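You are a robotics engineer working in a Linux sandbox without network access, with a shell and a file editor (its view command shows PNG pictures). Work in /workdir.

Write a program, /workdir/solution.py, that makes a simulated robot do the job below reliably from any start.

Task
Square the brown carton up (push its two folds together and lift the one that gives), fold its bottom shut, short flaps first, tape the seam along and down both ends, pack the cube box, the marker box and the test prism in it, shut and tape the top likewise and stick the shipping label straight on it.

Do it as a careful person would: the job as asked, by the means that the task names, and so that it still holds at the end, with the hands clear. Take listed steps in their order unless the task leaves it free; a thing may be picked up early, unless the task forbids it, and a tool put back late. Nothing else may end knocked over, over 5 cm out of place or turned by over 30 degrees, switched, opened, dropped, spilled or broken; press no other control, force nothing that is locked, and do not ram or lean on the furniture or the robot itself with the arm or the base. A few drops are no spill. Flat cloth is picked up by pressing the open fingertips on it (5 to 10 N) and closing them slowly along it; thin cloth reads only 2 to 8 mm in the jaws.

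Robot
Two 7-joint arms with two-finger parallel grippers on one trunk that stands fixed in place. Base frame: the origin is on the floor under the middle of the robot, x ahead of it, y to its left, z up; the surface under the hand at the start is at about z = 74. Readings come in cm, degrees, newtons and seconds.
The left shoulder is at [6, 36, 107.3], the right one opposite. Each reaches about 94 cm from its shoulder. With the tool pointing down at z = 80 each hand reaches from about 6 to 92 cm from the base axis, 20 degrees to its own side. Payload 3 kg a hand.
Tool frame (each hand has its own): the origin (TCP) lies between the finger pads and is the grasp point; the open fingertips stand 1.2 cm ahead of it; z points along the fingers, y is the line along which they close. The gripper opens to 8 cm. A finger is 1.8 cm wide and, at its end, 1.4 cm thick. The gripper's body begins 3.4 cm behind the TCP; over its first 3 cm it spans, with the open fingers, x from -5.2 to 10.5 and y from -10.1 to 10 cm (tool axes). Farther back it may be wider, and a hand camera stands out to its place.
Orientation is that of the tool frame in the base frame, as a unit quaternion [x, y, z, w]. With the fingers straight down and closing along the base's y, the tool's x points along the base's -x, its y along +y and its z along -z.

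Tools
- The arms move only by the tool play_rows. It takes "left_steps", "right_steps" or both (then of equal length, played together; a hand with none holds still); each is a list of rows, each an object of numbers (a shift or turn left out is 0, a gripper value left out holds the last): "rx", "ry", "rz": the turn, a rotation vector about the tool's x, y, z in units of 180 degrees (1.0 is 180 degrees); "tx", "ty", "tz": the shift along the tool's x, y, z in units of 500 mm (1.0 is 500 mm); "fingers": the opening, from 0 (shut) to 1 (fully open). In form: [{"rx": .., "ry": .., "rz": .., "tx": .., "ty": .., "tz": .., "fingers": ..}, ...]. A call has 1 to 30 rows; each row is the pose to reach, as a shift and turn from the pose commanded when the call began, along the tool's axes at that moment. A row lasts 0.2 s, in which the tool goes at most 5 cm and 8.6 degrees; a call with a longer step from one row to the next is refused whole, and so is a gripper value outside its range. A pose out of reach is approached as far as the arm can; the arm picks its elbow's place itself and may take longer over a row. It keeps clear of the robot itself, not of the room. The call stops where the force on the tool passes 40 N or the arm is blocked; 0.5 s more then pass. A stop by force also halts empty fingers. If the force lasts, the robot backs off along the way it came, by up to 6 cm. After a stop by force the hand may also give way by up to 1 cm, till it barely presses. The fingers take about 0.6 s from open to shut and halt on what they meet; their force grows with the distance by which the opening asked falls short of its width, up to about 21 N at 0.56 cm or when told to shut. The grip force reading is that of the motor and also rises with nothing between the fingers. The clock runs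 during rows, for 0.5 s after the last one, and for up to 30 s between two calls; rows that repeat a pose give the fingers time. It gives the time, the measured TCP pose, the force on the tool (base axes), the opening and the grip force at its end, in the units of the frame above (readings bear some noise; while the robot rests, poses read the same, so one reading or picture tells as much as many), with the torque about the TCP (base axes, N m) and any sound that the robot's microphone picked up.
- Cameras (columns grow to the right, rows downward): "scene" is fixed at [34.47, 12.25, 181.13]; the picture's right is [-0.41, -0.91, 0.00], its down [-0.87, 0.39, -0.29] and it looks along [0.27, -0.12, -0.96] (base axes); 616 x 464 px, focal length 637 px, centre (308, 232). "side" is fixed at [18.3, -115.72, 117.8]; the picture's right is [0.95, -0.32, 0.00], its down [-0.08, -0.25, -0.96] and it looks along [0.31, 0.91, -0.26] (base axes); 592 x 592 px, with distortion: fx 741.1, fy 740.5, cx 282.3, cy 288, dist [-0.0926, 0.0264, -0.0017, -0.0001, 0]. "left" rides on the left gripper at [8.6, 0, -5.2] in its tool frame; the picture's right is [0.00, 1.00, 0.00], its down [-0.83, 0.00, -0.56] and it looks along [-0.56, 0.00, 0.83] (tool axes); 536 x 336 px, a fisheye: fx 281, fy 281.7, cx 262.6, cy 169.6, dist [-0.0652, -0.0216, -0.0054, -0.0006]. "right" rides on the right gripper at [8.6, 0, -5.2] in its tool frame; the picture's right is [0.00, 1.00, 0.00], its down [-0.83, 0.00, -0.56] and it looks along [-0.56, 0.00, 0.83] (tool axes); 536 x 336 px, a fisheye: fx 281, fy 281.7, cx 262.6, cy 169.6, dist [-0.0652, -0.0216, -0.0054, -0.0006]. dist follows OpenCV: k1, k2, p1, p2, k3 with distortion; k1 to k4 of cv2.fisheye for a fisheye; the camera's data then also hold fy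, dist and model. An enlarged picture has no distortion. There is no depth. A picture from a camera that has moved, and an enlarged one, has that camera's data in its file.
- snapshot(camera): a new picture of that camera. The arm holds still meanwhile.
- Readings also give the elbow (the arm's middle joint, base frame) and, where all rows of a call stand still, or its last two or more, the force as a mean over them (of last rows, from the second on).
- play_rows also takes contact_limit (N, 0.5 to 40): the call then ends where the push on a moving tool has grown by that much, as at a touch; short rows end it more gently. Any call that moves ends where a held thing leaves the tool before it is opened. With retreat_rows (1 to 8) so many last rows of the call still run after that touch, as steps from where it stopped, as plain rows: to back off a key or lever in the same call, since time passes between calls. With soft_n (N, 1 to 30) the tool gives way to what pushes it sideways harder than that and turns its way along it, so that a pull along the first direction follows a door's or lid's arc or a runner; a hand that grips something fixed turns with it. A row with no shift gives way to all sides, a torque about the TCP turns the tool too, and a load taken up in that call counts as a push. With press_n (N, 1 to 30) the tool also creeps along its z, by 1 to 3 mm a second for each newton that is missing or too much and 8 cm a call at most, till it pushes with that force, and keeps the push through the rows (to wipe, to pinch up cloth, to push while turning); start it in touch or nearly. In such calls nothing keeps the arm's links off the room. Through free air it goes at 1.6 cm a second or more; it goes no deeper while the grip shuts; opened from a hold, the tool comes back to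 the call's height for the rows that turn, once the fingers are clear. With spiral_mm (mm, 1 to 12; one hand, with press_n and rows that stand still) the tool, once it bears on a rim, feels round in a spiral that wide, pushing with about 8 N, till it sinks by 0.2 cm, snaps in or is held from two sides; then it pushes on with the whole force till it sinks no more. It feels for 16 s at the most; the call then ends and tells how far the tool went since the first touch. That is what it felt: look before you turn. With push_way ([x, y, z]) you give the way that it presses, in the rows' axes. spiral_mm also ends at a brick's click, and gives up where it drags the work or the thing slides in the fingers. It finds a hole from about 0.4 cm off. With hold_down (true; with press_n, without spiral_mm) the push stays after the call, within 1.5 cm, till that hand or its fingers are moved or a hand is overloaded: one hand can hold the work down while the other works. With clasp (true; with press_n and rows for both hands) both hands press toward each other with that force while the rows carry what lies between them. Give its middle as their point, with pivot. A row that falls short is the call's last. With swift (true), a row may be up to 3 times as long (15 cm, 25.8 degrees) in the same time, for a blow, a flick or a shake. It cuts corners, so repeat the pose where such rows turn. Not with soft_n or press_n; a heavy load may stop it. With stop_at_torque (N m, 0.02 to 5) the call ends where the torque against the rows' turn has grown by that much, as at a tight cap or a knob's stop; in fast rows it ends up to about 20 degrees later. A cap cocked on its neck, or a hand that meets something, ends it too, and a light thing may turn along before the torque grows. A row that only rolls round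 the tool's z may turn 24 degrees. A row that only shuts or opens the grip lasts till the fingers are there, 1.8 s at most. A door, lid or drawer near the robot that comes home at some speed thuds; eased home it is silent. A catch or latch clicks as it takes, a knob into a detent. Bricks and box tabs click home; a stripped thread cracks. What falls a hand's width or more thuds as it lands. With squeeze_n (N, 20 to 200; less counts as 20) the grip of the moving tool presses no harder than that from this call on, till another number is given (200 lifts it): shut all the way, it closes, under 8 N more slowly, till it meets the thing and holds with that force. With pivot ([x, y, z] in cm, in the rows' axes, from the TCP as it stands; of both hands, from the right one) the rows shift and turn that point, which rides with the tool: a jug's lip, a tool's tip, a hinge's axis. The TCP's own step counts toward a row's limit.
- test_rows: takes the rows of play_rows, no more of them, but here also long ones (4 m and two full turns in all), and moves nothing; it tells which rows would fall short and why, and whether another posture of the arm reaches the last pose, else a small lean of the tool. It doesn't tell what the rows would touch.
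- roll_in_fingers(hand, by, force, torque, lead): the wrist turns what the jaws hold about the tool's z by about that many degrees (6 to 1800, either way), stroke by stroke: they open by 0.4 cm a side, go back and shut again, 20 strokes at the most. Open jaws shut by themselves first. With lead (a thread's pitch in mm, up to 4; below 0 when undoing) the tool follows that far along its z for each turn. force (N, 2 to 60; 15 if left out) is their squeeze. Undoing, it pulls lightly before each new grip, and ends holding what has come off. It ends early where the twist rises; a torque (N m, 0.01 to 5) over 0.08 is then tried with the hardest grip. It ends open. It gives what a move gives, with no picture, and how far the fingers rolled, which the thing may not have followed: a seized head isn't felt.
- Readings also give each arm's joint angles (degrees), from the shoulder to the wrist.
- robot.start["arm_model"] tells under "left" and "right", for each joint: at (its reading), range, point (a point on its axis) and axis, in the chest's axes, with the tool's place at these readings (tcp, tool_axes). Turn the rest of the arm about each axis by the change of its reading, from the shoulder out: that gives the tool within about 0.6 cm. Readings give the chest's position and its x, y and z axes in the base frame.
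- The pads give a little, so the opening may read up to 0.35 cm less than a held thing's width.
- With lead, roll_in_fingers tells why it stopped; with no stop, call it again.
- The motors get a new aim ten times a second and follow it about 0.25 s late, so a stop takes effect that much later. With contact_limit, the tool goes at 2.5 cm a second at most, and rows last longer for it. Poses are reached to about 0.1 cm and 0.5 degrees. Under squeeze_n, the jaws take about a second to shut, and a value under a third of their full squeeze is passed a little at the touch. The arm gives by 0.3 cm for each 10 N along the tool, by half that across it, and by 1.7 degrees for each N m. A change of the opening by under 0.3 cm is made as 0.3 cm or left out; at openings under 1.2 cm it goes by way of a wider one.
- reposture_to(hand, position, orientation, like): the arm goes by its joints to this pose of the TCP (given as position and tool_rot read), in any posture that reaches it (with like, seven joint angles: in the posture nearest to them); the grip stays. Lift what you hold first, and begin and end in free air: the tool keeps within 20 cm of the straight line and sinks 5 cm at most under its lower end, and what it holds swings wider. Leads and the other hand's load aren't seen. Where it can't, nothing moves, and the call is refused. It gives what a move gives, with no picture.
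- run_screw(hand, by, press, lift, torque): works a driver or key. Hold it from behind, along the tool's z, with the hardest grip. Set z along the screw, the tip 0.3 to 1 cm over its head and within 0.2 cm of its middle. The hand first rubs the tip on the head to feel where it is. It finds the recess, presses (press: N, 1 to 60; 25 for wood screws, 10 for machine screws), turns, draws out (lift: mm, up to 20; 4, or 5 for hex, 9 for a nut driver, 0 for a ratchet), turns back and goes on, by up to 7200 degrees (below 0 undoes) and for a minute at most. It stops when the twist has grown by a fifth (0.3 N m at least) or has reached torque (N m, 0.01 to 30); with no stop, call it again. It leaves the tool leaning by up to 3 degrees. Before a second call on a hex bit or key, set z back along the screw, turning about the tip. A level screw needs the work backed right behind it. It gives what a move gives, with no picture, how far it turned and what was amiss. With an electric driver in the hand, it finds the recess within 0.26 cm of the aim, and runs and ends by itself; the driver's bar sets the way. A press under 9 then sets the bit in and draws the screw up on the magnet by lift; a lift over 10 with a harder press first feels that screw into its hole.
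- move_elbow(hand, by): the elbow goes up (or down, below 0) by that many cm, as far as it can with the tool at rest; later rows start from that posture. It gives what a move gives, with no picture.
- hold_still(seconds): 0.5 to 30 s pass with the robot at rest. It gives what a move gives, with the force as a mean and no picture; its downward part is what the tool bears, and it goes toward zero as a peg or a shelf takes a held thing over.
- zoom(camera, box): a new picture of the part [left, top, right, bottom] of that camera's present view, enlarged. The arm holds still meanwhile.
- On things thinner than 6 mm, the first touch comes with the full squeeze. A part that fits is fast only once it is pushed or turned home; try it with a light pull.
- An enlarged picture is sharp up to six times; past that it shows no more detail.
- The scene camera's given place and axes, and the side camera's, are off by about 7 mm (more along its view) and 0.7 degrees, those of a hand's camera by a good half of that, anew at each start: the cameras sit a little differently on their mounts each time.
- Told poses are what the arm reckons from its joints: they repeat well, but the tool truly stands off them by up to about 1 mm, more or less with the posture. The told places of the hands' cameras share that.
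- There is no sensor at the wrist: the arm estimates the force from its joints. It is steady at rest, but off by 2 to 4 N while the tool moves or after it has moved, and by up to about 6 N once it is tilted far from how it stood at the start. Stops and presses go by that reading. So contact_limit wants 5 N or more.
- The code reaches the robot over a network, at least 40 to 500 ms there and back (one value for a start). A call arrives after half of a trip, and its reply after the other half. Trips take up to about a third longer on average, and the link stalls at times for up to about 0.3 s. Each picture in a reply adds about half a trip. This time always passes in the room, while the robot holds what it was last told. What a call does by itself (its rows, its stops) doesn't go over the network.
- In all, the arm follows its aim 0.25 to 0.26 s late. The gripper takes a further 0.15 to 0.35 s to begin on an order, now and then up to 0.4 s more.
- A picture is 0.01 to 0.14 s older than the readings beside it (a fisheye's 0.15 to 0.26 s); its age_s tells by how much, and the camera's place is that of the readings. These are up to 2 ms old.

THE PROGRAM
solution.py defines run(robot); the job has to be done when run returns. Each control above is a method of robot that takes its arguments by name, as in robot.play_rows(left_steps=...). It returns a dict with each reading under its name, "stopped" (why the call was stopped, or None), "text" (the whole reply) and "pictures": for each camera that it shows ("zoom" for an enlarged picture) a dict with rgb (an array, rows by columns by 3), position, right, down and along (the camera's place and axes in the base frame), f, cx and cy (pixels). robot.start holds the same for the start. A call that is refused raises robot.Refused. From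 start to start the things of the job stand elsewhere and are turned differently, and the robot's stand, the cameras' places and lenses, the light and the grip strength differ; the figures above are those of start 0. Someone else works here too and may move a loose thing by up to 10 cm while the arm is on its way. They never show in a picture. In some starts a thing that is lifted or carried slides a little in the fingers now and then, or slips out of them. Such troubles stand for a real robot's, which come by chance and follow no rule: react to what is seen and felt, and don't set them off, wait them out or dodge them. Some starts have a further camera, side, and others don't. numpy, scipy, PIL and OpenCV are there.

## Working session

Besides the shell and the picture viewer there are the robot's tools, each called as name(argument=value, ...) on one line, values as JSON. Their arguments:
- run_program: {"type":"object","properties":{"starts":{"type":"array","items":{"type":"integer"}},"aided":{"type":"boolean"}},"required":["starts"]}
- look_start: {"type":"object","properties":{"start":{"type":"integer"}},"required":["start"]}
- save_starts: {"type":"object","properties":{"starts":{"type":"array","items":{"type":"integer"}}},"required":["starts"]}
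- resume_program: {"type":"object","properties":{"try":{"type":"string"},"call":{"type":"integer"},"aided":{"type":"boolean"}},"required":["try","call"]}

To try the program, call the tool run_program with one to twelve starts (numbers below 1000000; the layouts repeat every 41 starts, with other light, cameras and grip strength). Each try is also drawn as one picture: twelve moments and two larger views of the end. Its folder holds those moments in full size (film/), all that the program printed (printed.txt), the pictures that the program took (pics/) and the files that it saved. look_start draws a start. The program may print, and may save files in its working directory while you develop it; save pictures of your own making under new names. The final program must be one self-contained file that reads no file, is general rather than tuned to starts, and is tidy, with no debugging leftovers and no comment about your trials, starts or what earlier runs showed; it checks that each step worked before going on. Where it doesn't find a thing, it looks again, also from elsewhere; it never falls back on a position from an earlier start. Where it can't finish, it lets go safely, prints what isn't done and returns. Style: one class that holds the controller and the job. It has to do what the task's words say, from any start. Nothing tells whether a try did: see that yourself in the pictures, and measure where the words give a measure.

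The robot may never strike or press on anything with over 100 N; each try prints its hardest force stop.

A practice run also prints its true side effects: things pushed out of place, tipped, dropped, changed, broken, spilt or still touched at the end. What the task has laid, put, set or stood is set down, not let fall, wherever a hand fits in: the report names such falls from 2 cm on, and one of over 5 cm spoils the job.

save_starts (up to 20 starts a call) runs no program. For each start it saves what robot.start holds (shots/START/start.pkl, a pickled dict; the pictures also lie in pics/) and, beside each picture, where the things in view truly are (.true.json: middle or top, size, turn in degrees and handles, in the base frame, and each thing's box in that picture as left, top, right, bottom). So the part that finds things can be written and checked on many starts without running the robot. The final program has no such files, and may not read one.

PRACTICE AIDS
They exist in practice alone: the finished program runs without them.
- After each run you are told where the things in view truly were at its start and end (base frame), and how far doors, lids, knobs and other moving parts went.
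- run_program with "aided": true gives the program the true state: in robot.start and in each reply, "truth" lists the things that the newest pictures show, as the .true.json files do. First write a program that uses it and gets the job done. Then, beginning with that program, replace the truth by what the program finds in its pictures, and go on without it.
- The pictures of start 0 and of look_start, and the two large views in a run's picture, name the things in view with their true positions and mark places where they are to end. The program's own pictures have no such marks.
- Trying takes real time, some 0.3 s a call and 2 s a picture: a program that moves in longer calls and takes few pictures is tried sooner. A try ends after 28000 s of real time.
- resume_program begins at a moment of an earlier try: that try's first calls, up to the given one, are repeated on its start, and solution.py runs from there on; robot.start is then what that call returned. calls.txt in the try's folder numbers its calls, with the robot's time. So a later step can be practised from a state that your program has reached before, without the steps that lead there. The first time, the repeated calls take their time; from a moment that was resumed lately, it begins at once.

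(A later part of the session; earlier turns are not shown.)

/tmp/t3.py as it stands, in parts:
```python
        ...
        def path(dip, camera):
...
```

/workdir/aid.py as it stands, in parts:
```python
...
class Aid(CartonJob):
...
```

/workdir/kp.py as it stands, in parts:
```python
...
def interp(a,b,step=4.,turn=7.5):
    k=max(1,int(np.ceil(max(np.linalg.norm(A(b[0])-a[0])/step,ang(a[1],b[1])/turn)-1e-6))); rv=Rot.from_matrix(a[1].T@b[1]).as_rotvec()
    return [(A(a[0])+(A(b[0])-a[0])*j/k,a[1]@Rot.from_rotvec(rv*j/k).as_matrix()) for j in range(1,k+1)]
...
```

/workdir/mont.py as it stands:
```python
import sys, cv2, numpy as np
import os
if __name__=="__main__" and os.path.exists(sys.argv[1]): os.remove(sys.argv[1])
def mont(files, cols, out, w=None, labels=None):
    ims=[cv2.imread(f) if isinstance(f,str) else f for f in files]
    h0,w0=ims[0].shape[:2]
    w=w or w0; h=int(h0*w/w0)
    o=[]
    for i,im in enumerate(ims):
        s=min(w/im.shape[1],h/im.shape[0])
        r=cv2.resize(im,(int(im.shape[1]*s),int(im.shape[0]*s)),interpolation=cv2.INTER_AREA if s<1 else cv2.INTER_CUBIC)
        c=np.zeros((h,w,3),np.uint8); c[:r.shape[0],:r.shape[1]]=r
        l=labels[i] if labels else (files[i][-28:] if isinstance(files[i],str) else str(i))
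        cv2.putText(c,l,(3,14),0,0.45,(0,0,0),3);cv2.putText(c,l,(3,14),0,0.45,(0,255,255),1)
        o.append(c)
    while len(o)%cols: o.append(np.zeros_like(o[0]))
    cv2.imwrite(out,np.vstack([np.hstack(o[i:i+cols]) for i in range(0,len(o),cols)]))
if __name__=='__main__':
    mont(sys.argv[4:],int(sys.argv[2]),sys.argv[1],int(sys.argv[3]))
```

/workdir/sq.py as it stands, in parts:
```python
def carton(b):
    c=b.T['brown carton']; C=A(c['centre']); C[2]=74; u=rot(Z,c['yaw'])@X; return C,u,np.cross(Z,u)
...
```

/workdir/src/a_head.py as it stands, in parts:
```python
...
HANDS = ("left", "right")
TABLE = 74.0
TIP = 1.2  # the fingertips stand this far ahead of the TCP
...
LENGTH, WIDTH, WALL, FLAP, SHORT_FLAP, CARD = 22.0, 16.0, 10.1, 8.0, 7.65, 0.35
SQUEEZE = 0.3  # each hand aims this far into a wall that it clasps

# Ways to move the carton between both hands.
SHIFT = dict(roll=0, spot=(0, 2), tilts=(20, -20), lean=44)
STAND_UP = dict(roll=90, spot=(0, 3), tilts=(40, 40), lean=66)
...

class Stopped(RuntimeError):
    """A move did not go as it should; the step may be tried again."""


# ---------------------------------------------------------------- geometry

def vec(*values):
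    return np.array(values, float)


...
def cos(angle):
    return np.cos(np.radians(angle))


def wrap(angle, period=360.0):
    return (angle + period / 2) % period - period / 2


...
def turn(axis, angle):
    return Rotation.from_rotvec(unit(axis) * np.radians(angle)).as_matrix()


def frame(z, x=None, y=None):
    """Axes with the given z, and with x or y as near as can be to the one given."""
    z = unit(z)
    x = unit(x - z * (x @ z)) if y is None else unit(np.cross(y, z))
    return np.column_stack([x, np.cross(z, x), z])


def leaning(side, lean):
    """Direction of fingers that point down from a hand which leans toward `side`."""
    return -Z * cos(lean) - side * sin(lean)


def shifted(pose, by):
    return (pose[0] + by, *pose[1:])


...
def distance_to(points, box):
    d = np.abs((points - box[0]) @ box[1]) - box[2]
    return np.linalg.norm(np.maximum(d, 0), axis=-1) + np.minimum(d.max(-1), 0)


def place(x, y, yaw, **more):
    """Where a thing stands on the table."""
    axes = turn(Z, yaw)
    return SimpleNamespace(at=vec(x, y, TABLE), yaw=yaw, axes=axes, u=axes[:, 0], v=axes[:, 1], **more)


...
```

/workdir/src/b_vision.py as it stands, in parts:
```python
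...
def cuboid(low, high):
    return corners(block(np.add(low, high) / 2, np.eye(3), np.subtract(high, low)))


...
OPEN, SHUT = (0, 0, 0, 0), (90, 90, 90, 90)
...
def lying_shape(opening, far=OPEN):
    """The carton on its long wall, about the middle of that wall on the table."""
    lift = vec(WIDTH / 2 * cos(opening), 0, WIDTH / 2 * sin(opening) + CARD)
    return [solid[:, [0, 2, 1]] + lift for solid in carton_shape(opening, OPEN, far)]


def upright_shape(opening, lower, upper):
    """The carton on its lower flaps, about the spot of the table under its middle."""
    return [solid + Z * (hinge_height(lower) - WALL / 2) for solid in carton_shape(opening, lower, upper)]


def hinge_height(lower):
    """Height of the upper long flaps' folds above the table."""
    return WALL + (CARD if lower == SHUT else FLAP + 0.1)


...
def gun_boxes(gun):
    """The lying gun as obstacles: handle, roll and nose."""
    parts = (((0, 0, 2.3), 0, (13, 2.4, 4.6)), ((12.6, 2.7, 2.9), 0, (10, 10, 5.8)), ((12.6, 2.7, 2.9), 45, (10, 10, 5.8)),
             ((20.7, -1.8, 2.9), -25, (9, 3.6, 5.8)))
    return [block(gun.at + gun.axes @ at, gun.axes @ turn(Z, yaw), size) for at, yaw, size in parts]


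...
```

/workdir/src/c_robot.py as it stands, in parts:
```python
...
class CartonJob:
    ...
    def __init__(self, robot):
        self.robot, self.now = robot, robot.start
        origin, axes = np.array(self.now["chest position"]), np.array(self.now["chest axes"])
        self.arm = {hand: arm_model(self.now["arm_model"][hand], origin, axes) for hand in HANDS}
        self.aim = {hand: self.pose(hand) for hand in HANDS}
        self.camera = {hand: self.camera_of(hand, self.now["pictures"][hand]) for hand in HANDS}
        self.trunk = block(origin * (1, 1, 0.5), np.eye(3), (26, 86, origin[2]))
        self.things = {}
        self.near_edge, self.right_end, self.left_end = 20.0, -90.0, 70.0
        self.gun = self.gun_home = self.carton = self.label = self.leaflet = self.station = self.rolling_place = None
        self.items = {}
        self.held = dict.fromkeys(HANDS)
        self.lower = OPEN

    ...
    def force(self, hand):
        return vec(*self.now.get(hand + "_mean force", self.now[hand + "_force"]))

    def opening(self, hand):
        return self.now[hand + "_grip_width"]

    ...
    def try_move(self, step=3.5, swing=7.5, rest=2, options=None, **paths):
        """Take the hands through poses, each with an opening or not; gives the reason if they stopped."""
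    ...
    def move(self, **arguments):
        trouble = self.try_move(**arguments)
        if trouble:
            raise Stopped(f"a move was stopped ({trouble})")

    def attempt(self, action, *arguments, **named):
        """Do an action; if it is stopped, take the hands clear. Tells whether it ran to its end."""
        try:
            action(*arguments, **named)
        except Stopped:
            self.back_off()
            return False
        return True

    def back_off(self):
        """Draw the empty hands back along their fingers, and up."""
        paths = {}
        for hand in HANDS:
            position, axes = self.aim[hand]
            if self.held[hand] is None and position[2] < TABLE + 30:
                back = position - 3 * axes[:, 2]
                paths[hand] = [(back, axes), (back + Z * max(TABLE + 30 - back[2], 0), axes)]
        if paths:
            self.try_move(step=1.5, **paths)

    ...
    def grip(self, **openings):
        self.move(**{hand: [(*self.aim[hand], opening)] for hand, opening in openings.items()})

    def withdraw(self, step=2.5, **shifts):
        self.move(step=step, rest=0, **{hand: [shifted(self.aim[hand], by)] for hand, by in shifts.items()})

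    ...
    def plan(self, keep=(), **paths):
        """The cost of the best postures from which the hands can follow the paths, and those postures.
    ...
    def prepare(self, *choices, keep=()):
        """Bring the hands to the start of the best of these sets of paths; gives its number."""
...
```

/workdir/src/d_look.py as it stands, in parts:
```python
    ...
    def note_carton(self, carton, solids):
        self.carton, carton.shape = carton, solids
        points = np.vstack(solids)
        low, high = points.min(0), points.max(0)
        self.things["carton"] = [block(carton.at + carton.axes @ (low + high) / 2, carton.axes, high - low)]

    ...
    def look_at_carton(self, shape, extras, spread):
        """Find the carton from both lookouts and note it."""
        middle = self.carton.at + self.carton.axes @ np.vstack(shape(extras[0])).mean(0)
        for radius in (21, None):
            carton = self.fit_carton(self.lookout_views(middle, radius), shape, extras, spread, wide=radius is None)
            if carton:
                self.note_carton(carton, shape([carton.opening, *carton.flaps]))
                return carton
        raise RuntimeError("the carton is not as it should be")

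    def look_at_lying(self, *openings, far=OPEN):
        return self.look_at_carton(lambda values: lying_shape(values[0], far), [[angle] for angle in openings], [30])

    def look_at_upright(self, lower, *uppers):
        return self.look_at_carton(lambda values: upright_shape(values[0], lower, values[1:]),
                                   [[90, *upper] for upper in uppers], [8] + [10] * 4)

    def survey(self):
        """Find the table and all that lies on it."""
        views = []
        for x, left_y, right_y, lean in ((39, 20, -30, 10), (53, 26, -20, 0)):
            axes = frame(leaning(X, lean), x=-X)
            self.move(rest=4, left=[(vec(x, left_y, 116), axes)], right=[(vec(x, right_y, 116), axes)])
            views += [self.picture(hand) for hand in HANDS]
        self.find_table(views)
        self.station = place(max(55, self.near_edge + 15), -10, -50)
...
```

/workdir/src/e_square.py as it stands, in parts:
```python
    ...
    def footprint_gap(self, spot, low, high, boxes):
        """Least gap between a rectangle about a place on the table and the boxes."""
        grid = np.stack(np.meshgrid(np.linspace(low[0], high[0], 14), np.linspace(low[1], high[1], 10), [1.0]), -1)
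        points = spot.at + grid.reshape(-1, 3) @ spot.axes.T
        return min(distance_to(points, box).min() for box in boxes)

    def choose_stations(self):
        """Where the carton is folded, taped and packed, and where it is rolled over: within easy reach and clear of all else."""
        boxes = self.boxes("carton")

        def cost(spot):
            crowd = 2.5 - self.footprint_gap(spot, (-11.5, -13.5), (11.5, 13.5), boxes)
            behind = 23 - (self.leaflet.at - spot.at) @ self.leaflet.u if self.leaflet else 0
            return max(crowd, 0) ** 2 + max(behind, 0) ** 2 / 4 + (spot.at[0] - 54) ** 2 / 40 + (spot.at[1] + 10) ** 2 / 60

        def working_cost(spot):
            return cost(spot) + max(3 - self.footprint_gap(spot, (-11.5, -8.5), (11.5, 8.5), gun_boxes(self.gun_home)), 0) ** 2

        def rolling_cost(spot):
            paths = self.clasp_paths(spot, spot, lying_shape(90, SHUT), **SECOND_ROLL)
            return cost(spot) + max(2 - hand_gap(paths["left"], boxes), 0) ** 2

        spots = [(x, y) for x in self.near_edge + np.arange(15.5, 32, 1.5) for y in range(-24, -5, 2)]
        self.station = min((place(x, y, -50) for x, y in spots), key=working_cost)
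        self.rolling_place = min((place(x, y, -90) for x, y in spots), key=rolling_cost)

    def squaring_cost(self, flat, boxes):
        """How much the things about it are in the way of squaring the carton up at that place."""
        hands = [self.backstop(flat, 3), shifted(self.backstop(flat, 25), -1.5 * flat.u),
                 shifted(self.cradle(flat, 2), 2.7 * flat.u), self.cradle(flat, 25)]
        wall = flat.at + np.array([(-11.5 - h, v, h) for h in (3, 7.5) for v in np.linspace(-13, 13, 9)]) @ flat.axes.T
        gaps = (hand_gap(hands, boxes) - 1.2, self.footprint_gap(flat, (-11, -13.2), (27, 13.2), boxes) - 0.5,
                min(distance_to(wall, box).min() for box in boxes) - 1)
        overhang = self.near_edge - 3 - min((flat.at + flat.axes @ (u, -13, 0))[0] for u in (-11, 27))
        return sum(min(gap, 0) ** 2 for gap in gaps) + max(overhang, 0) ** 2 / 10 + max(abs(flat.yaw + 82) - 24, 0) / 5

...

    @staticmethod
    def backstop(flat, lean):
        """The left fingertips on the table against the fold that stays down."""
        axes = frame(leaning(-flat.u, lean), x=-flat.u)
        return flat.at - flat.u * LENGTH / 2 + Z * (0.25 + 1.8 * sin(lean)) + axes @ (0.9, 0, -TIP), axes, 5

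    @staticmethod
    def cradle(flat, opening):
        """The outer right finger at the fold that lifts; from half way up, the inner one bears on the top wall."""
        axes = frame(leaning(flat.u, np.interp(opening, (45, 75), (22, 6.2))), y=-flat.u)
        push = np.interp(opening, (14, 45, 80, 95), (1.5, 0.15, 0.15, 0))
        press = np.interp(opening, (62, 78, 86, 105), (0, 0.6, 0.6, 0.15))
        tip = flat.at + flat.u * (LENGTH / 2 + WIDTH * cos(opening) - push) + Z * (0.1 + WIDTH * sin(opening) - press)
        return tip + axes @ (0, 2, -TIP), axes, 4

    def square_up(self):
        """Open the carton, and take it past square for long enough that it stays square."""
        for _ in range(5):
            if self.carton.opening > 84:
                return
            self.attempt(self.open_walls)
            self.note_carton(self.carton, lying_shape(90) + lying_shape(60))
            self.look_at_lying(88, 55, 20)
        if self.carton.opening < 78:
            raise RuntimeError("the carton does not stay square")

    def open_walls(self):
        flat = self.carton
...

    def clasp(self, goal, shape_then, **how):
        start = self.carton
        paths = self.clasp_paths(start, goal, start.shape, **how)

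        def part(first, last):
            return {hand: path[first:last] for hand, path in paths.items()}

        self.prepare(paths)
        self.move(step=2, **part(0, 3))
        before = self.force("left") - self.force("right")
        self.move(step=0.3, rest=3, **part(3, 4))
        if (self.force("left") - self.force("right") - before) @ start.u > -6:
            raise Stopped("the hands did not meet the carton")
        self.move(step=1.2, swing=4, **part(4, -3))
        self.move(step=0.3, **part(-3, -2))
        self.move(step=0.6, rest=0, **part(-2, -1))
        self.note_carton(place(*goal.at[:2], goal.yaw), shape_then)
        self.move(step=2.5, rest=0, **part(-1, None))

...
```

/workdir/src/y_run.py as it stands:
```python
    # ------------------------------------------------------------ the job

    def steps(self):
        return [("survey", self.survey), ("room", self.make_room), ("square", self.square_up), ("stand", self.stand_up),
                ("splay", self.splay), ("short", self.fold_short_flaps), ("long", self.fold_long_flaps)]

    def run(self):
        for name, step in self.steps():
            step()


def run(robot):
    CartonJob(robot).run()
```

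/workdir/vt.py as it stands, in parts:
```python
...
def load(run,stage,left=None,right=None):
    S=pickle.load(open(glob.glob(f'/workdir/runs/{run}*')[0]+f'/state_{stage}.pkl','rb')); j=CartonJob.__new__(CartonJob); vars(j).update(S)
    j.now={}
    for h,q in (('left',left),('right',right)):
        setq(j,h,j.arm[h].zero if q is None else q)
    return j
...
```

resume_program(try="041_start0", call=42, aided=true)

```text
start 0: the program ran to its end; ended at 191 s after 52 calls; force stops 0; side effects: none; picture: runs/043_start0/film.png
truly, at the start (base frame, cm): brown carton middle [59.2, -11.2, 74.2], turned -86.0 degrees; cube box middle [45.8, 42.3, 75.5], turned -3.0 degrees; brown carton inside top [54.8, -11.6, 82.3], turned -86.0 degrees; marker box middle [51.3, 20.2, 75.7], turned 110.0 degrees; test prism middle [58.3, 35.9, 75.8], turned 150.0 degrees; shipping label middle [71.8, 23.9, 81.5], turned -61.0 degrees; brown carton left bottom flap middle [50.3, -8.9, 74.8], turned to 0.0 degrees (shut 90.0, open 0.0); brown carton front bottom flap middle [50.1, -11.9, 74.2], turned to 0.0 degrees (shut 90.0, open 0.0); brown carton left wall middle [59.0, -8.2, 74.8], turned to 2.0 degrees (shut 90.0, open 0.0); brown carton back bottom flap middle [51.3, -27.9, 75.1], turned to 0.0 degrees (shut 90.0, open 0.0); brown carton back wall middle [60.4, -27.2, 75.1], turned to 178.0 degrees (shut 90.0, open 0.0); brown carton right bottom flap middle [51.9, -30.8, 74.5], turned to -0.0 degrees (shut 90.0, open 0.0); brown carton right wall middle [60.7, -30.2, 74.5], turned to 2.0 degrees (shut 90.0, open 0.0); brown carton left top flap middle [67.7, -7.6, 74.8], turned to 0.0 degrees (shut 90.0, open 0.0); brown carton front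 top flap middle [68.3, -10.5, 74.2], turned to 0.0 degrees (shut 90.0, open 0.0); brown carton back top flap middle [69.5, -26.5, 75.1], turned to 0.0 degrees (shut 90.0, open 0.0)
truly, at the end (base frame, cm): brown carton middle [59.3, -11.3, 74.2], turned -86.0 degrees; cube box middle [45.8, 42.3, 75.5], turned -3.0 degrees; marker box middle [51.3, 20.2, 75.7], turned 110.0 degrees; test prism middle [58.3, 35.9, 75.8], turned 150.0 degrees; shipping label middle [71.8, 23.9, 81.5], turned -61.0 degrees; brown carton left wall middle [58.4, -0.2, 82.4], turned to 89.8 degrees (shut 90.0, open 0.0); brown carton right wall middle [60.1, -22.5, 82.4], turned to 89.8 degrees (shut 90.0, open 0.0); brown carton back wall middle [59.3, -11.4, 90.5], turned to 90.2 degrees (shut 90.0, open 0.0); brown carton left top flap middle [67.1, 0.5, 82.4], turned to -0.0 degrees (shut 90.0, open 0.0); brown carton left bottom flap middle [49.7, -0.9, 82.4], turned to -0.0 degrees (shut 90.0, open 0.0); brown carton right top flap middle [68.9, -21.8, 82.3], turned to 0.0 degrees (shut 90.0, open 0.0); brown carton right bottom flap middle [51.4, -23.2, 82.3], turned to 0.0 degrees (shut 90.0, open 0.0); brown carton back top flap middle [68.4, -10.7, 90.5], turned to 0.0 degrees (shut 90.0, open 0.0); brown carton back bottom flap middle [50.2, -12.1, 90.5], turned to 0.0 degrees (shut 90.0, open 0.0); brown carton front top flap middle [68.4, -10.6, 74.2], turned to 0.4 degrees (shut 90.0, open 0.0); brown carton front bottom flap middle [50.2, -12.0, 74.2], turned to 0.2 degrees (shut 90.0, open 0.0)
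truly, parts that move: brown carton left bottom flap turns from 90 (shut) to 0 (open) degrees: 0 at the start, 0 to 0 on the way, -0 at the end; brown carton front bottom flap turns from 90 (shut) to 0 (open) degrees: 0 at the start, 0 to 0.2 on the way, 0.2 at the end; brown carton left wall turns from 90 (shut) to 0 (open) degrees: 2 at the start, 2 to 91.8 on the way, 89.8 at the end; brown carton back bottom flap turns from 90 (shut) to 0 (open) degrees: 0 at the start, 0 to 0 on the way, 0 at the end; brown carton back wall turns from 90 (shut) to 0 (open) degrees: 178 at the start, 88.2 to 178 on the way, 90.2 at the end; brown carton right bottom flap turns from 90 (shut) to 0 (open) degrees: -0 at the start, -0 to -0 on the way, 0 at the end; brown carton right wall turns from 90 (shut) to 0 (open) degrees: 2 at the start, 2 to 91.8 on the way, 89.8 at the end; brown carton left top flap turns from 90 (shut) to 0 (open) degrees: 0 at the start, 0 to 0 on the way, -0 at the end
pad l[58.6 -2.3 91.2] F[-0.5  0.7 -0.3] g8.00 r[ 60.1 -20.7  91.2] F[-0.4  1.6  1.3] g8.00 C[59.3, -11.7, 74.2] y-85 t0 w[91.8]
sq l[58.8 -3.6 91.2] F[-1.3 10.1  1.2] g8.00 r[ 60.1 -19.4  91.3] F[ 1.4 -7.9 -0.3] g8.00 C[59.4, -11.7, 74.2] y-86 t0 w[90.7]
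up l[58.8 -3.6 93.1] F[-0.3  9.6 -2.3] g8.00 r[ 60.1 -19.4  93.2] F[ 0.8 -7.5 -0.1] g8.00 C[59.3, -11.7, 76.1] y-86 t0 w[90.7]
side l[56.8 -3.7 93.1] F[0.8 9.6 0.7] g8.00 r[ 58.1 -19.6  93.2] F[ 2.  -8.8  1.2] g8.00 C[57.3, -11.8, 76.1] y-86 t0 w[90.7]
tip90 l[58.3  2.3 87.6] F[-1.4  2.2 -1.4] g2.98 r[ 60.5 -25.2  87.6] F[3.9 2.3 2.9] g3.04 C[59.3, -11.7, 74.2] y-85 t0 w[91.1]
sq l[58.5  1.  87.6] F[-2.7 11.2  0.5] g2.98 r[ 60.4 -24.   87.6] F[ 4.  -5.3  2.2] g3.06 C[59.3, -11.5, 74.2] y-85 t0 w[90.4]
up l[58.5  1.1 89.5] F[-2.8 12.1 -2.8] g2.98 r[ 60.5 -24.   89.5] F[ 5.  -5.   1.1] g3.06 C[59.3, -11.4, 76.1] y-86 t0 w[89.7]
side l[56.5  0.9 89.5] F[-0.2 10.6 -3.2] g2.98 r[ 58.5 -24.1  89.5] F[ 4.2 -5.9  2. ] g3.06 C[57.3, -11.6, 76.1] y-85 t0 w[89.7]
tip82 l[58.2  2.3 87.8] F[-0.3  1.4 -0.3] g2.98 r[ 60.4 -25.3  87.8] F[2.1 1.7 2.7] g3.04 C[59.3, -11.4, 74.2] y-85 t0 w[90.1]
sq l[58.4  1.1 87.7] F[-2.3 10.6  0.9] g2.98 r[ 60.4 -24.1  87.8] F[ 3.6 -6.9  2.5] g3.06 C[59.3, -11.4, 74.2] y-85 t0 w[89.8]
up l[58.5  1.1 89.7] F[-1.4 10.5 -1.8] g2.98 r[ 60.4 -24.2  89.8] F[ 4.  -5.4  1. ] g3.06 C[59.4, -11.4, 76.2] y-86 t0 w[89.8]
side l[56.5  0.9 89.8] F[-0.4 10.2 -1.2] g2.98 r[ 58.4 -24.4  89.8] F[ 5.5 -5.9  0.7] g3.06 C[57.4, -11.6, 76.2] y-86 t0 w[89.8]
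== stand call 94 t 191 cpu 1
```

```bash
cd /workdir && python - <<'E'
p='src/e_square.py'; s=open(p).read()
a=s.index('    @staticmethod\n    def clasp_paths'); b=s.index('    def clasp(self')
s=s[:a]+'''    @staticmethod
    def clasp_paths(start, goal, roll, cameras):
        """Both hands' poses to take the carton to the goal between the pads of their outer fingers.

        They press the end walls under the upper edge; to roll the carton toward its y, at the corner toward its -y.
        """
        middle = np.vstack(start.shape[::3]).mean(0)
        hull = np.vstack(start.shape) - middle
        top = np.vstack(start.shape[::3])[:, 2].max() - middle[2]
        lean, spot = (24, vec(0, 1.4 - WIDTH / 2, top - 1.5)) if roll else (17, vec(0, 0, top - 1.6))
        paths = {}
        for hand, out, camera in zip(HANDS, (-X, X), cameras):
            tool = turn(X, roll / 2) @ frame(leaning(out, lean), x=camera * Y)
            pad = tool @ (0, 4 * np.sign(tool[:, 1] @ out), TIP)

            def pose(share, lift, off):
                axes = turn(Z, start.yaw + wrap(goal.yaw - start.yaw) * share) @ turn(X, -roll * share)
                at = (start.at + start.axes @ middle) * (1 - share) + goal.at * share
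                at[2] = TABLE - (hull @ axes.T)[:, 2].min() + lift
                return at + axes @ (spot + out * (LENGTH / 2 + CARD + off) - pad), axes @ tool, 8

            paths[hand] = [shifted(pose(0, 0, 2), 7 * Z), pose(0, 0, 1.5), pose(0, 0, 0.7), pose(0, 0, -SQUEEZE), pose(0, 1, -SQUEEZE),
                           *(pose(share, 1, -SQUEEZE) for share in np.linspace(0, 1, 13)[1:]),
                           pose(1, 0, -SQUEEZE), pose(1, 0, 1.2), shifted(pose(1, 0, 2), 7 * Z)]
        return paths

'''+s[b:]
open(p,'w').write(s)
E
cat > /tmp/t4.py <<'E'
import sys; sys.path.insert(0,'/workdir')
from vt import *
from multiprocessing import Pool
j=load('039_start1','square',[16,-10,8,119,6,64,-37],[6,-17,-4,127,6,66,-59]); j.things={}
def f(a):
    s,g,roll=a; o=''
    P=[j.clasp_paths(s,g,roll,(c,c)) for c in (1,-1)]
    return ' '.join('%3.0f'%min(999,j.plan(**{h:p[h]})[0]) for h in HANDS for p in P)
print('turn')
A=[(place(x,-10,y0,shape=lying_shape(90)),place(x,-14,y1),0) for x in (47,54,62,68) for y0 in (-105,-70) for y1 in (-40,-25,-10)]
with Pool(2) as P: R=P.map(f,A)
for i in range(0,len(A),3): print(A[i][0].at[0],A[i][0].yaw,' | '.join(R[i:i+3]))
print('roll')
A=[(place(x,y,-50,shape=upright_shape(90,OPEN,SHUT)),place(x,y,y1),90) for x in (47,54,62,68) for y in (-8,-18) for y1 in (-75,-50,-35,-20)]
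with Pool(2) as P: R=P.map(f,A)
for i in range(0,len(A),4): print(A[i][0].at[:2],' | '.join(R[i:i+4]))
E
python /tmp/t4.py
```

```text
turn
47.0 -105   1   1   2   1 |   1   1   2   1 |   1   8   5   1
47.0 -70   1   1   2   0 |   1   1   2   0 |   1   8   5   0
54.0 -105   1   0   2   1 |   1   1   3   1 |   1   2  11   1
54.0 -70   1   1   2   0 |   1   1   3   0 |   1   2  11   0
62.0 -105   1   1   2   1 |   1   1   8   1 |   1   1 284   1
62.0 -70   1   1   2   1 |   1   1   8   1 |   1   2 280   1
68.0 -105   1   1   3   1 |   1   1 133   1 |   1   1 999  64
68.0 -70   1   1   3   1 |   1   1 157   1 |   1   1 999  64
roll
[47. -8.]  42 109   3   1 |  39 108   3   1 |  39 108   3   1 |  42 111   3   1
[ 47. -18.]  38 107   9   1 |  38 107   9   1 |  38 108   9   1 |  43 111   5   1
[54. -8.]  10  88   3   1 |   3  86 209 184 |   2  85 671 547 |   3  86 999 635
[ 54. -18.]   1 100  10   1 |   1  87  10   1 |   1 100  76  41 |   1 100  67  29
[62. -8.]   1  10 690 398 |   1  10 999 999 |   1  10 999 999 |   1  10 999 999
[ 62. -18.]   1  10 193 184 |   1  10 999 999 |   1  10 999 999 |   1  10 999 999
[68. -8.]   4   7 999 999 |   1   4 999 999 |   1   4 999 999 |   1   4 999 999
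[ 68. -18.] 346 592 999 999 |   1   2 999 999 |   1   2 999 999 |   1   2 999 999
```

```bash
cd /workdir && python - <<'E'
p='src/e_square.py'; s=open(p).read()
s=s.replace("def clasp_paths(start, goal, roll, cameras):","def clasp_paths(start, goal, roll, tilts, cameras):")
s=s.replace("for hand, out, camera in zip(HANDS, (-X, X), cameras):","for hand, out, tilt, camera in zip(HANDS, (-X, X), tilts, cameras):").replace("turn(X, roll / 2) @","turn(X, tilt) @")
open(p,'w').write(s)
E
cat > /tmp/t4.py <<'E'
import sys; sys.path.insert(0,'/workdir')
from vt import *
from multiprocessing import Pool
j=load('039_start1','square',[16,-10,8,119,6,64,-37],[6,-17,-4,127,6,66,-59]); j.things={}
def f(a):
    s,g,roll=a
    return ' '.join('%3.0f'%min(999,*(j.plan(**{h:j.clasp_paths(s,g,roll,(t,t),(c,c))[h]})[0] for c in cs)) for h,ts,cs in (('left',(25,45),(1,)),('right',(60,75,90),(-1,))) for t in ts)
print('roll')
A=[(place(x,y,-50,shape=upright_shape(90,OPEN,SHUT)),place(x-dx,y,y1),90) for x,dx in ((47,0),(54,0),(62,0),(62,4),(68,0),(68,4)) for y in (-8,-18) for y1 in (-90,-70,-50,-30)]
with Pool(2) as P: R=P.map(f,A)
for i in range(0,len(A),4): print(A[i][0].at[:2],A[i][1].at[0],' | '.join(R[i:i+4]))
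E
python /tmp/t4.py
```

```text
roll
[47. -8.] 47.0  12  40   3   4  18 |   8  41   2   5   9 |   6  39   2   4   4 |   5  39   2   4   3
[ 47. -18.] 47.0   5  38   4  12  20 |   5  38   2   5   8 |   5  38   2   2   2 |   5  38   2   2   1
[54. -8.] 54.0   8  13   1   1   2 |   5   8   1   1   1 |   2   3   1   1   1 |   2   2   1   1   1
[ 54. -18.] 54.0 348   1   1   1   1 |   1   1   1   1   1 |   1   1   1   1   1 |   1   1   1   1   1
[62. -8.] 62.0 999  28   1   1   2 |   2   2   1   1   1 |   1   1 596   1   1 |   1   1 999 308   1
[ 62. -18.] 62.0 999 997   1   1   1 |   1   1   1   1   1 |   1   1 250   1   1 |   1   1 608   1   1
[62. -8.] 58.0 390   4   1   1   2 |   2   3   1   1   1 |   2   1   5   1   1 |   1   1 482   1   1
[ 62. -18.] 58.0 999  30   1   1   1 |   1   1   1   1   1 |   1   1   1   1   1 |   1   1  12   1   1
[68. -8.] 68.0 999 999   1   1   1 | 184   1 805   1   1 |   1   1 999 514   1 |   1   1 999 999 409
[ 68. -18.] 68.0 999 999   1   1   1 | 809  19 549   1   1 |   1   1 999 722   1 |   1   1 999 810 141
[68. -8.] 64.0 999 286   1   1   2 |   1   1  41   1   1 |   1   1 999  26   1 |   1   1 999 484   1
[ 68. -18.] 64.0 999 999   1   1   1 |  37   1   1   1   1 |   1   1 533   1   1 |   1   1 999 241   1
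```

```bash
cd /workdir && python - <<'E'
p='src/e_square.py'; s=open(p).read()
a=s.index('    def choose_stations(self):'); b=s.index('    def squaring_cost')
s=s[:a]+'''    def choose_stations(self):
        """Where the carton is folded, taped and packed, and where it lies to be stood up: in easy reach, clear of all else."""
        boxes = self.boxes("carton")

        def working_cost(spot):
            crowd = 2.5 - self.footprint_gap(spot, (-11.5, -13.5), (11.5, 13.5), boxes)
            home = 3 - self.footprint_gap(spot, (-11.5, -8.5), (11.5, 8.5), gun_boxes(self.gun_home))
            behind = 23 - (self.leaflet.at - spot.at) @ self.leaflet.u if self.leaflet else 0
            return (max(crowd, 0) ** 2 + max(home, 0) ** 2 + max(behind, 0) ** 2 / 4
                    + (spot.at[0] - 54) ** 2 / 40 + (spot.at[1] + 10) ** 2 / 60)

        def lying_cost(spot):
            crowd = 19.5 - min(distance_to(spot + Z, box) for box in boxes)
            return max(crowd, 0) ** 2 + (spot[0] - 56) ** 2 / 40 + (spot[1] + 15) ** 2 / 60

        rows = self.near_edge + np.arange(12.5, 34, 1.5)
        self.station = min((place(x, y, -50) for x in rows[2:] for y in range(-22, -5, 2)), key=working_cost)
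        x, y, _ = min((vec(x, y, TABLE) for x in rows for y in range(-28, -9, 2)), key=lying_cost)
        self.lying_place = place(x, y, np.interp(x, (48, 66), (-5, -30)))

'''+s[b:]
s=s.replace("(1 - share) + goal.at * share\n                at[2] = TABLE - (hull @ axes.T)[:, 2].min() + lift\n                return at + axes @ (spot","(1 - share) ** 2 + goal.at * share * (2 - share)\n                at[2] = TABLE - (hull @ axes.T)[:, 2].min() + lift\n                return at + axes @ (spot")
s=s.replace("def clasp_paths(start, goal, roll, tilts, cameras):","def clasp_paths(start, goal, roll, tilts):").replace("zip(HANDS, (-X, X), tilts, cameras)","zip(HANDS, (-X, X), tilts, (1, -1))")
a=s.index('    def clasp(self')
s=s[:a]+'''    def clasp(self, goals, shape_then, roll, tilts):
        """Take the carton to whichever of the goals suits the arms best."""
        start = self.carton
        choices = [(goal, self.clasp_paths(start, goal, roll, pair)) for goal in goals for pair in tilts]
        goal, paths = choices[self.prepare(*(paths for _, paths in choices))]

        def part(first, last):
            return {hand: path[first:last] for hand, path in paths.items()}

        self.move(step=2, **part(0, 3))
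        before = self.force("left") - self.force("right")
        self.move(step=0.3, rest=3, **part(3, 4))
        if (self.force("left") - self.force("right") - before) @ start.u > -6:
            raise Stopped("the hands did not meet the carton")
        self.move(step=1.2, swing=4, **part(4, -3))
        self.move(step=0.3, **part(-3, -2))
        self.move(step=0.6, rest=0, **part(-2, -1))
        self.note_carton(place(*goal.at[:2], goal.yaw), shape_then)
        self.move(step=2.5, rest=0, **part(-1, None))

    def standing_paths(self, far):
        """Ways for a hand that pinches the upper flap at the end toward -y to stand the carton on its other end."""
        lying, goal, half = self.carton, self.station, WIDTH / 2 + CARD
        middle = lying.at + Z * half + lying.u * WIDTH / 2 * cos(lying.opening)
        pinch = vec(WIDTH / 2 * cos(lying.opening), -11.3, half - CARD / 2)
        hull = cuboid((-11.4, -WALL / 2 - FLAP, -half), (11.4, hinge_height(far) - WALL / 2, half))

        def path(dip, camera):
            def pose(share, lift):
                axes = turn(Z, lying.yaw + wrap(goal.yaw - lying.yaw) * share ** 2) @ turn(X, -90 * min(1, share * 1.2))
                at = middle + (goal.at - middle) * share ** 2
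                at[2] = TABLE - (hull @ axes.T)[:, 2].min() + lift
                return at + axes @ pinch, axes @ turn(X, -dip * max(0, 1 - share * 3)) @ frame(Y, x=camera)

            grasp = pose(0, 0)
            before = shifted(grasp, -5 * grasp[1][:, 2])
            return [shifted(before, 4 * Z), before, grasp,
                    *(pose(share, 1.5 * min(1, share * 4)) for share in np.linspace(0, 1, 13)[1:]), pose(1, 0)]

        return [{"right": path(dip, camera)} for dip in (10, 22) for camera in (-X, X)]

    def pinch_and_stand(self, far):
        choices = self.standing_paths(far)
        poses = choices[self.prepare(*choices)]["right"]
        self.move(step=2, right=[(*pose, 4.5) for pose in poses[:3]])
        self.grip(right=0)
        if self.opening("right") > 0.05:
            self.move(step=1.5, swing=4, right=poses[3:-1])
            self.move(step=0.4, right=poses[-1:])
            self.note_carton(self.station, upright_shape(90, far, OPEN))
        self.grip(right=3)
        self.withdraw(right=-7 * self.aim["right"][1][:, 2])

    def stand_up(self, far):
        """Stand the lying carton at the station, on its end toward +y, whose flaps are as given."""
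        for _ in range(5):
            if min(self.plan(**paths)[0] for paths in self.standing_paths(far)) > 5 and abs(self.carton.yaw - self.lying_place.yaw) > 8:
                self.attempt(self.clasp, [self.lying_place], self.carton.shape, 0, ((0, 0), (0, 25), (-20, 25)))
            else:
                self.attempt(self.pinch_and_stand, far)
                if self.seen(self.look_at_upright, far, OPEN):
                    self.lower = far
                    return
            self.look_at_lying(90, far=far)
        raise RuntimeError("the carton could not be stood up")

    def turn_over(self):
        """Lay the carton on its side, taped end away from the right hand, and stand it on that end."""
        for _ in range(3):
            x, y, _ = self.station.at
            goals = [place(min(x, max(58, self.near_edge + 13)), min(y, -14), yaw) for yaw in (-35, -50, -68)]
            self.attempt(self.clasp, goals, lying_shape(90, SHUT), 90, ((25, 78),))
            if self.seen(self.look_at_lying, 90, far=SHUT):
                return self.stand_up(SHUT)
            self.look_at_upright(OPEN, SHUT)
        raise RuntimeError("the carton could not be turned over")
'''
open(p,'w').write(s)
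p='src/a_head.py'; s=open(p).read()
a=s.index('\n# Ways to move the carton between'); b=s.index('\n\nclass Stopped')
s=s[:a]+s[b:]
s=s.replace("SQUEEZE = 0.3 ","SQUEEZE = 0.5 ")
open(p,'w').write(s)
p='src/c_robot.py'; s=open(p).read()
s=s.replace("self.rolling_place","self.lying_place")
s=s.replace("        except Stopped:\n            self.back_off()","        except Stopped:\n            self.back_off()")
s=s.replace('''            if self.held[hand] is None and position[2] < TABLE + 30:
                back = position - 3 * axes[:, 2]
''','''            if self.held[hand] is None and position[2] < TABLE + 30:
                if self.opening(hand) < 2:
                    self.try_move(**{hand: [(position, axes, 2.5)]})
                back = position - 3 * axes[:, 2]
''')
open(p,'w').write(s)
p='src/d_look.py'; s=open(p).read()
s=s.replace('''    def survey(self):''','''    @staticmethod
    def seen(look, *arguments, **named):
        try:
            return look(*arguments, **named)
        except Unseen:
            return None

    def survey(self):''')
s=s.replace('raise RuntimeError("the carton is not as it should be")','raise Unseen("the carton is not as it should be")')
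s=s.replace("        self.carton, carton.shape = carton, solids\n","        self.carton = carton = SimpleNamespace(**{**vars(carton), \"shape\": solids})\n")
open(p,'w').write(s)
p='src/a_head.py'; s=open(p).read()
s=s.replace('''may be tried again."""
''','''may be tried again."""


class Unseen(RuntimeError):
    """The pictures do not show what was looked for."""
''')
open(p,'w').write(s)
p='src/y_run.py'; s=open(p).read()
s=s.replace('("stand", self.stand_up)','("stand", lambda: self.stand_up(OPEN))')
open(p,'w').write(s)
E
cat > ex0.py <<'E'

_run0 = Aid.run
def _run(self):
    self.choose_stations(); _run0(self)
Aid.run = _run
E
./mk from=041_start0:square first=stand plans ex0.py
```

```text
resume 041_start0 call 42
```

resume_program(try="041_start0", call=42, aided=true)

```text
start 0: the program ran to its end; ended at 279 s after 66 calls; force stops 1, the hardest at 48 N; side effects: parcel back bottom is still touched; parcel front bottom is still touched; picture: runs/044_start0/film.png
truly, at the start (base frame, cm): brown carton middle [59.2, -11.2, 74.2], turned -86.0 degrees; cube box middle [45.8, 42.3, 75.5], turned -3.0 degrees; brown carton inside top [54.8, -11.6, 82.3], turned -86.0 degrees; marker box middle [51.3, 20.2, 75.7], turned 110.0 degrees; test prism middle [58.3, 35.9, 75.8], turned 150.0 degrees; shipping label middle [71.8, 23.9, 81.5], turned -61.0 degrees; brown carton left bottom flap middle [50.3, -8.9, 74.8], turned to 0.0 degrees (shut 90.0, open 0.0); brown carton front bottom flap middle [50.1, -11.9, 74.2], turned to 0.0 degrees (shut 90.0, open 0.0); brown carton left wall middle [59.0, -8.2, 74.8], turned to 2.0 degrees (shut 90.0, open 0.0); brown carton back bottom flap middle [51.3, -27.9, 75.1], turned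 to 0.0 degrees (shut 90.0, open 0.0); brown carton back wall middle [60.4, -27.2, 75.1], turned to 178.0 degrees (shut 90.0, open 0.0); brown carton right bottom flap middle [51.9, -30.8, 74.5], turned to -0.0 degrees (shut 90.0, open 0.0); brown carton right wall middle [60.7, -30.2, 74.5], turned to 2.0 degrees (shut 90.0, open 0.0); brown carton left top flap middle [67.7, -7.6, 74.8], turned to 0.0 degrees (shut 90.0, open 0.0); brown carton front top flap middle [68.3, -10.5, 74.2], turned to 0.0 degrees (shut 90.0, open 0.0); brown carton back top flap middle [69.5, -26.5, 75.1], turned to 0.0 degrees (shut 90.0, open 0.0)
truly, at the end (base frame, cm): brown carton middle [50.1, -14.3, 87.1], turned -51.0 degrees; cube box middle [45.8, 42.3, 75.5], turned -3.0 degrees; brown carton inside top [56.4, -9.1, 91.6], turned -51.0 degrees; marker box middle [51.3, 20.2, 75.7], turned 110.0 degrees; test prism middle [58.3, 35.9, 75.8], turned 150.0 degrees; shipping label middle [71.8, 23.9, 81.5], turned -61.0 degrees; brown carton front bottom flap middle [50.8, -13.7, 96.2], turned to 12.4 degrees (shut 90.0, open 0.0); brown carton back bottom flap middle [62.2, -4.5, 96.2], turned to 11.3 degrees (shut 90.0, open 0.0); brown carton back wall middle [62.8, -4.0, 87.1], turned to 90.2 degrees (shut 90.0, open 0.0); brown carton right bottom flap middle [61.0, -14.7, 92.7], turned to 77.2 degrees (shut 90.0, open 0.0); brown carton left bottom flap middle [51.9, -3.6, 92.6], turned to 78.6 degrees (shut 90.0, open 0.0); brown carton right wall middle [63.5, -17.8, 87.1], turned to 89.8 degrees (shut 90.0, open 0.0); brown carton left wall middle [49.4, -0.5, 87.1], turned to 89.8 degrees (shut 90.0, open 0.0); brown carton front top flap middle [50.1, -14.3, 78.0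], turned to -0.7 degrees (shut 90.0, open 0.0); brown carton back top flap middle [62.7, -4.1, 78.0], turned to 2.1 degrees (shut 90.0, open 0.0); brown carton right top flap middle [63.5, -17.8, 78.4], turned to 0.0 degrees (shut 90.0, open 0.0)
truly, parts that move: brown carton left bottom flap turns from 90 (shut) to 0 (open) degrees: 0 at the start, 0 to 130.9 on the way, 78.6 at the end; brown carton front bottom flap turns from 90 (shut) to 0 (open) degrees: 0 at the start, -90 to 12.4 on the way, 12.4 at the end; brown carton left wall turns from 90 (shut) to 0 (open) degrees: 2 at the start, 2 to 91.8 on the way, 89.8 at the end; brown carton back bottom flap turns from 90 (shut) to 0 (open) degrees: 0 at the start, -90.5 to 11.3 on the way, 11.3 at the end; brown carton back wall turns from 90 (shut) to 0 (open) degrees: 178 at the start, 88.2 to 178 on the way, 90.2 at the end; brown carton right bottom flap turns from 90 (shut) to 0 (open) degrees: -0 at the start, -0 to 128 on the way, 77.2 at the end; brown carton right wall turns from 90 (shut) to 0 (open) degrees: 2 at the start, 2 to 91.8 on the way, 89.8 at the end; brown carton left top flap turns from 90 (shut) to 0 (open) degrees: 0 at the start, 0 to 0 on the way, -0 at the end
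plan ['right'] 921.6 [array([-31, -97, 112, 148, 164,   8,  38])]
plan ['right'] 16.6 [array([  62,   -7,  -16,  164, -133,   65,   72])]
plan ['right'] 345.8 [array([-35, -79, 103, 150, 152,  11,  31])]
saw [ 54.4 -14.8] y-22.3 o83.4 f[] s0.90 | C[54.2, -15.0, 74.2] y-22 t0 I[52.5, -19.1, 82.3] w[82.8] b1,0,0,-0 t-,-,0,-0 
saw [54.6 -9.7] y-49.2 o81.8 f[ 2. -5.  1.  0.] s0.92 | C[47.6, -14.4, 87.1] y-50 t90 I[53.8, -9.1, 91.6] w[82.0] b1,0,-0,-0 t1,0,-,-0 
== stand call 69 t 167 cpu 2
plan ['left', 'right'] 20.7 [array([  0,  31,  48,  86, -24,  73, -88]), array([ 25, -10,   2, 130,   0,  60, -14])]
saw [55.2 -9.8] y-49.3 o86.0 f[-43.  -2. -46.   0.] s0.92 | C[48.5, -15.0, 87.1] y-49 t90 I[54.7, -9.6, 91.6] w[85.7] b-46,0,-46,-0 t1,-,-,-0 
== splay call 82 t 200 cpu 1
saw [ 56.8 -11.1] y-52.0 o87.8 f[-42.  88. -44.   0.] s0.89 | C[50.1, -16.1, 87.1] y-52 t90 I[56.5, -11.1, 91.6] w[87.6] b-46,77,-46,-0 t0,-,-,-0 
saw [55.9 -9.4] y-51.5 o87.7 f[-43.  88. -45.  89.] s0.93 | C[49.2, -14.4, 87.1] y-52 t90 I[55.6, -9.4, 91.6] w[87.6] b-45,77,-46,79 t1,-,-,-0 
== short call 103 t 263 cpu 1
! 108 stopped in row 18 (right hand): the force on the tool passed its limit at 48 N (the readings are from after the stop); the commanded pose is now the measured one 
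FAILED in long call 108: a move was stopped (stopped in row 18 (right hand): the force on the tool passed its limit at 48 N (the readings are from after the stop); the commanded pose is now the measured one)
```

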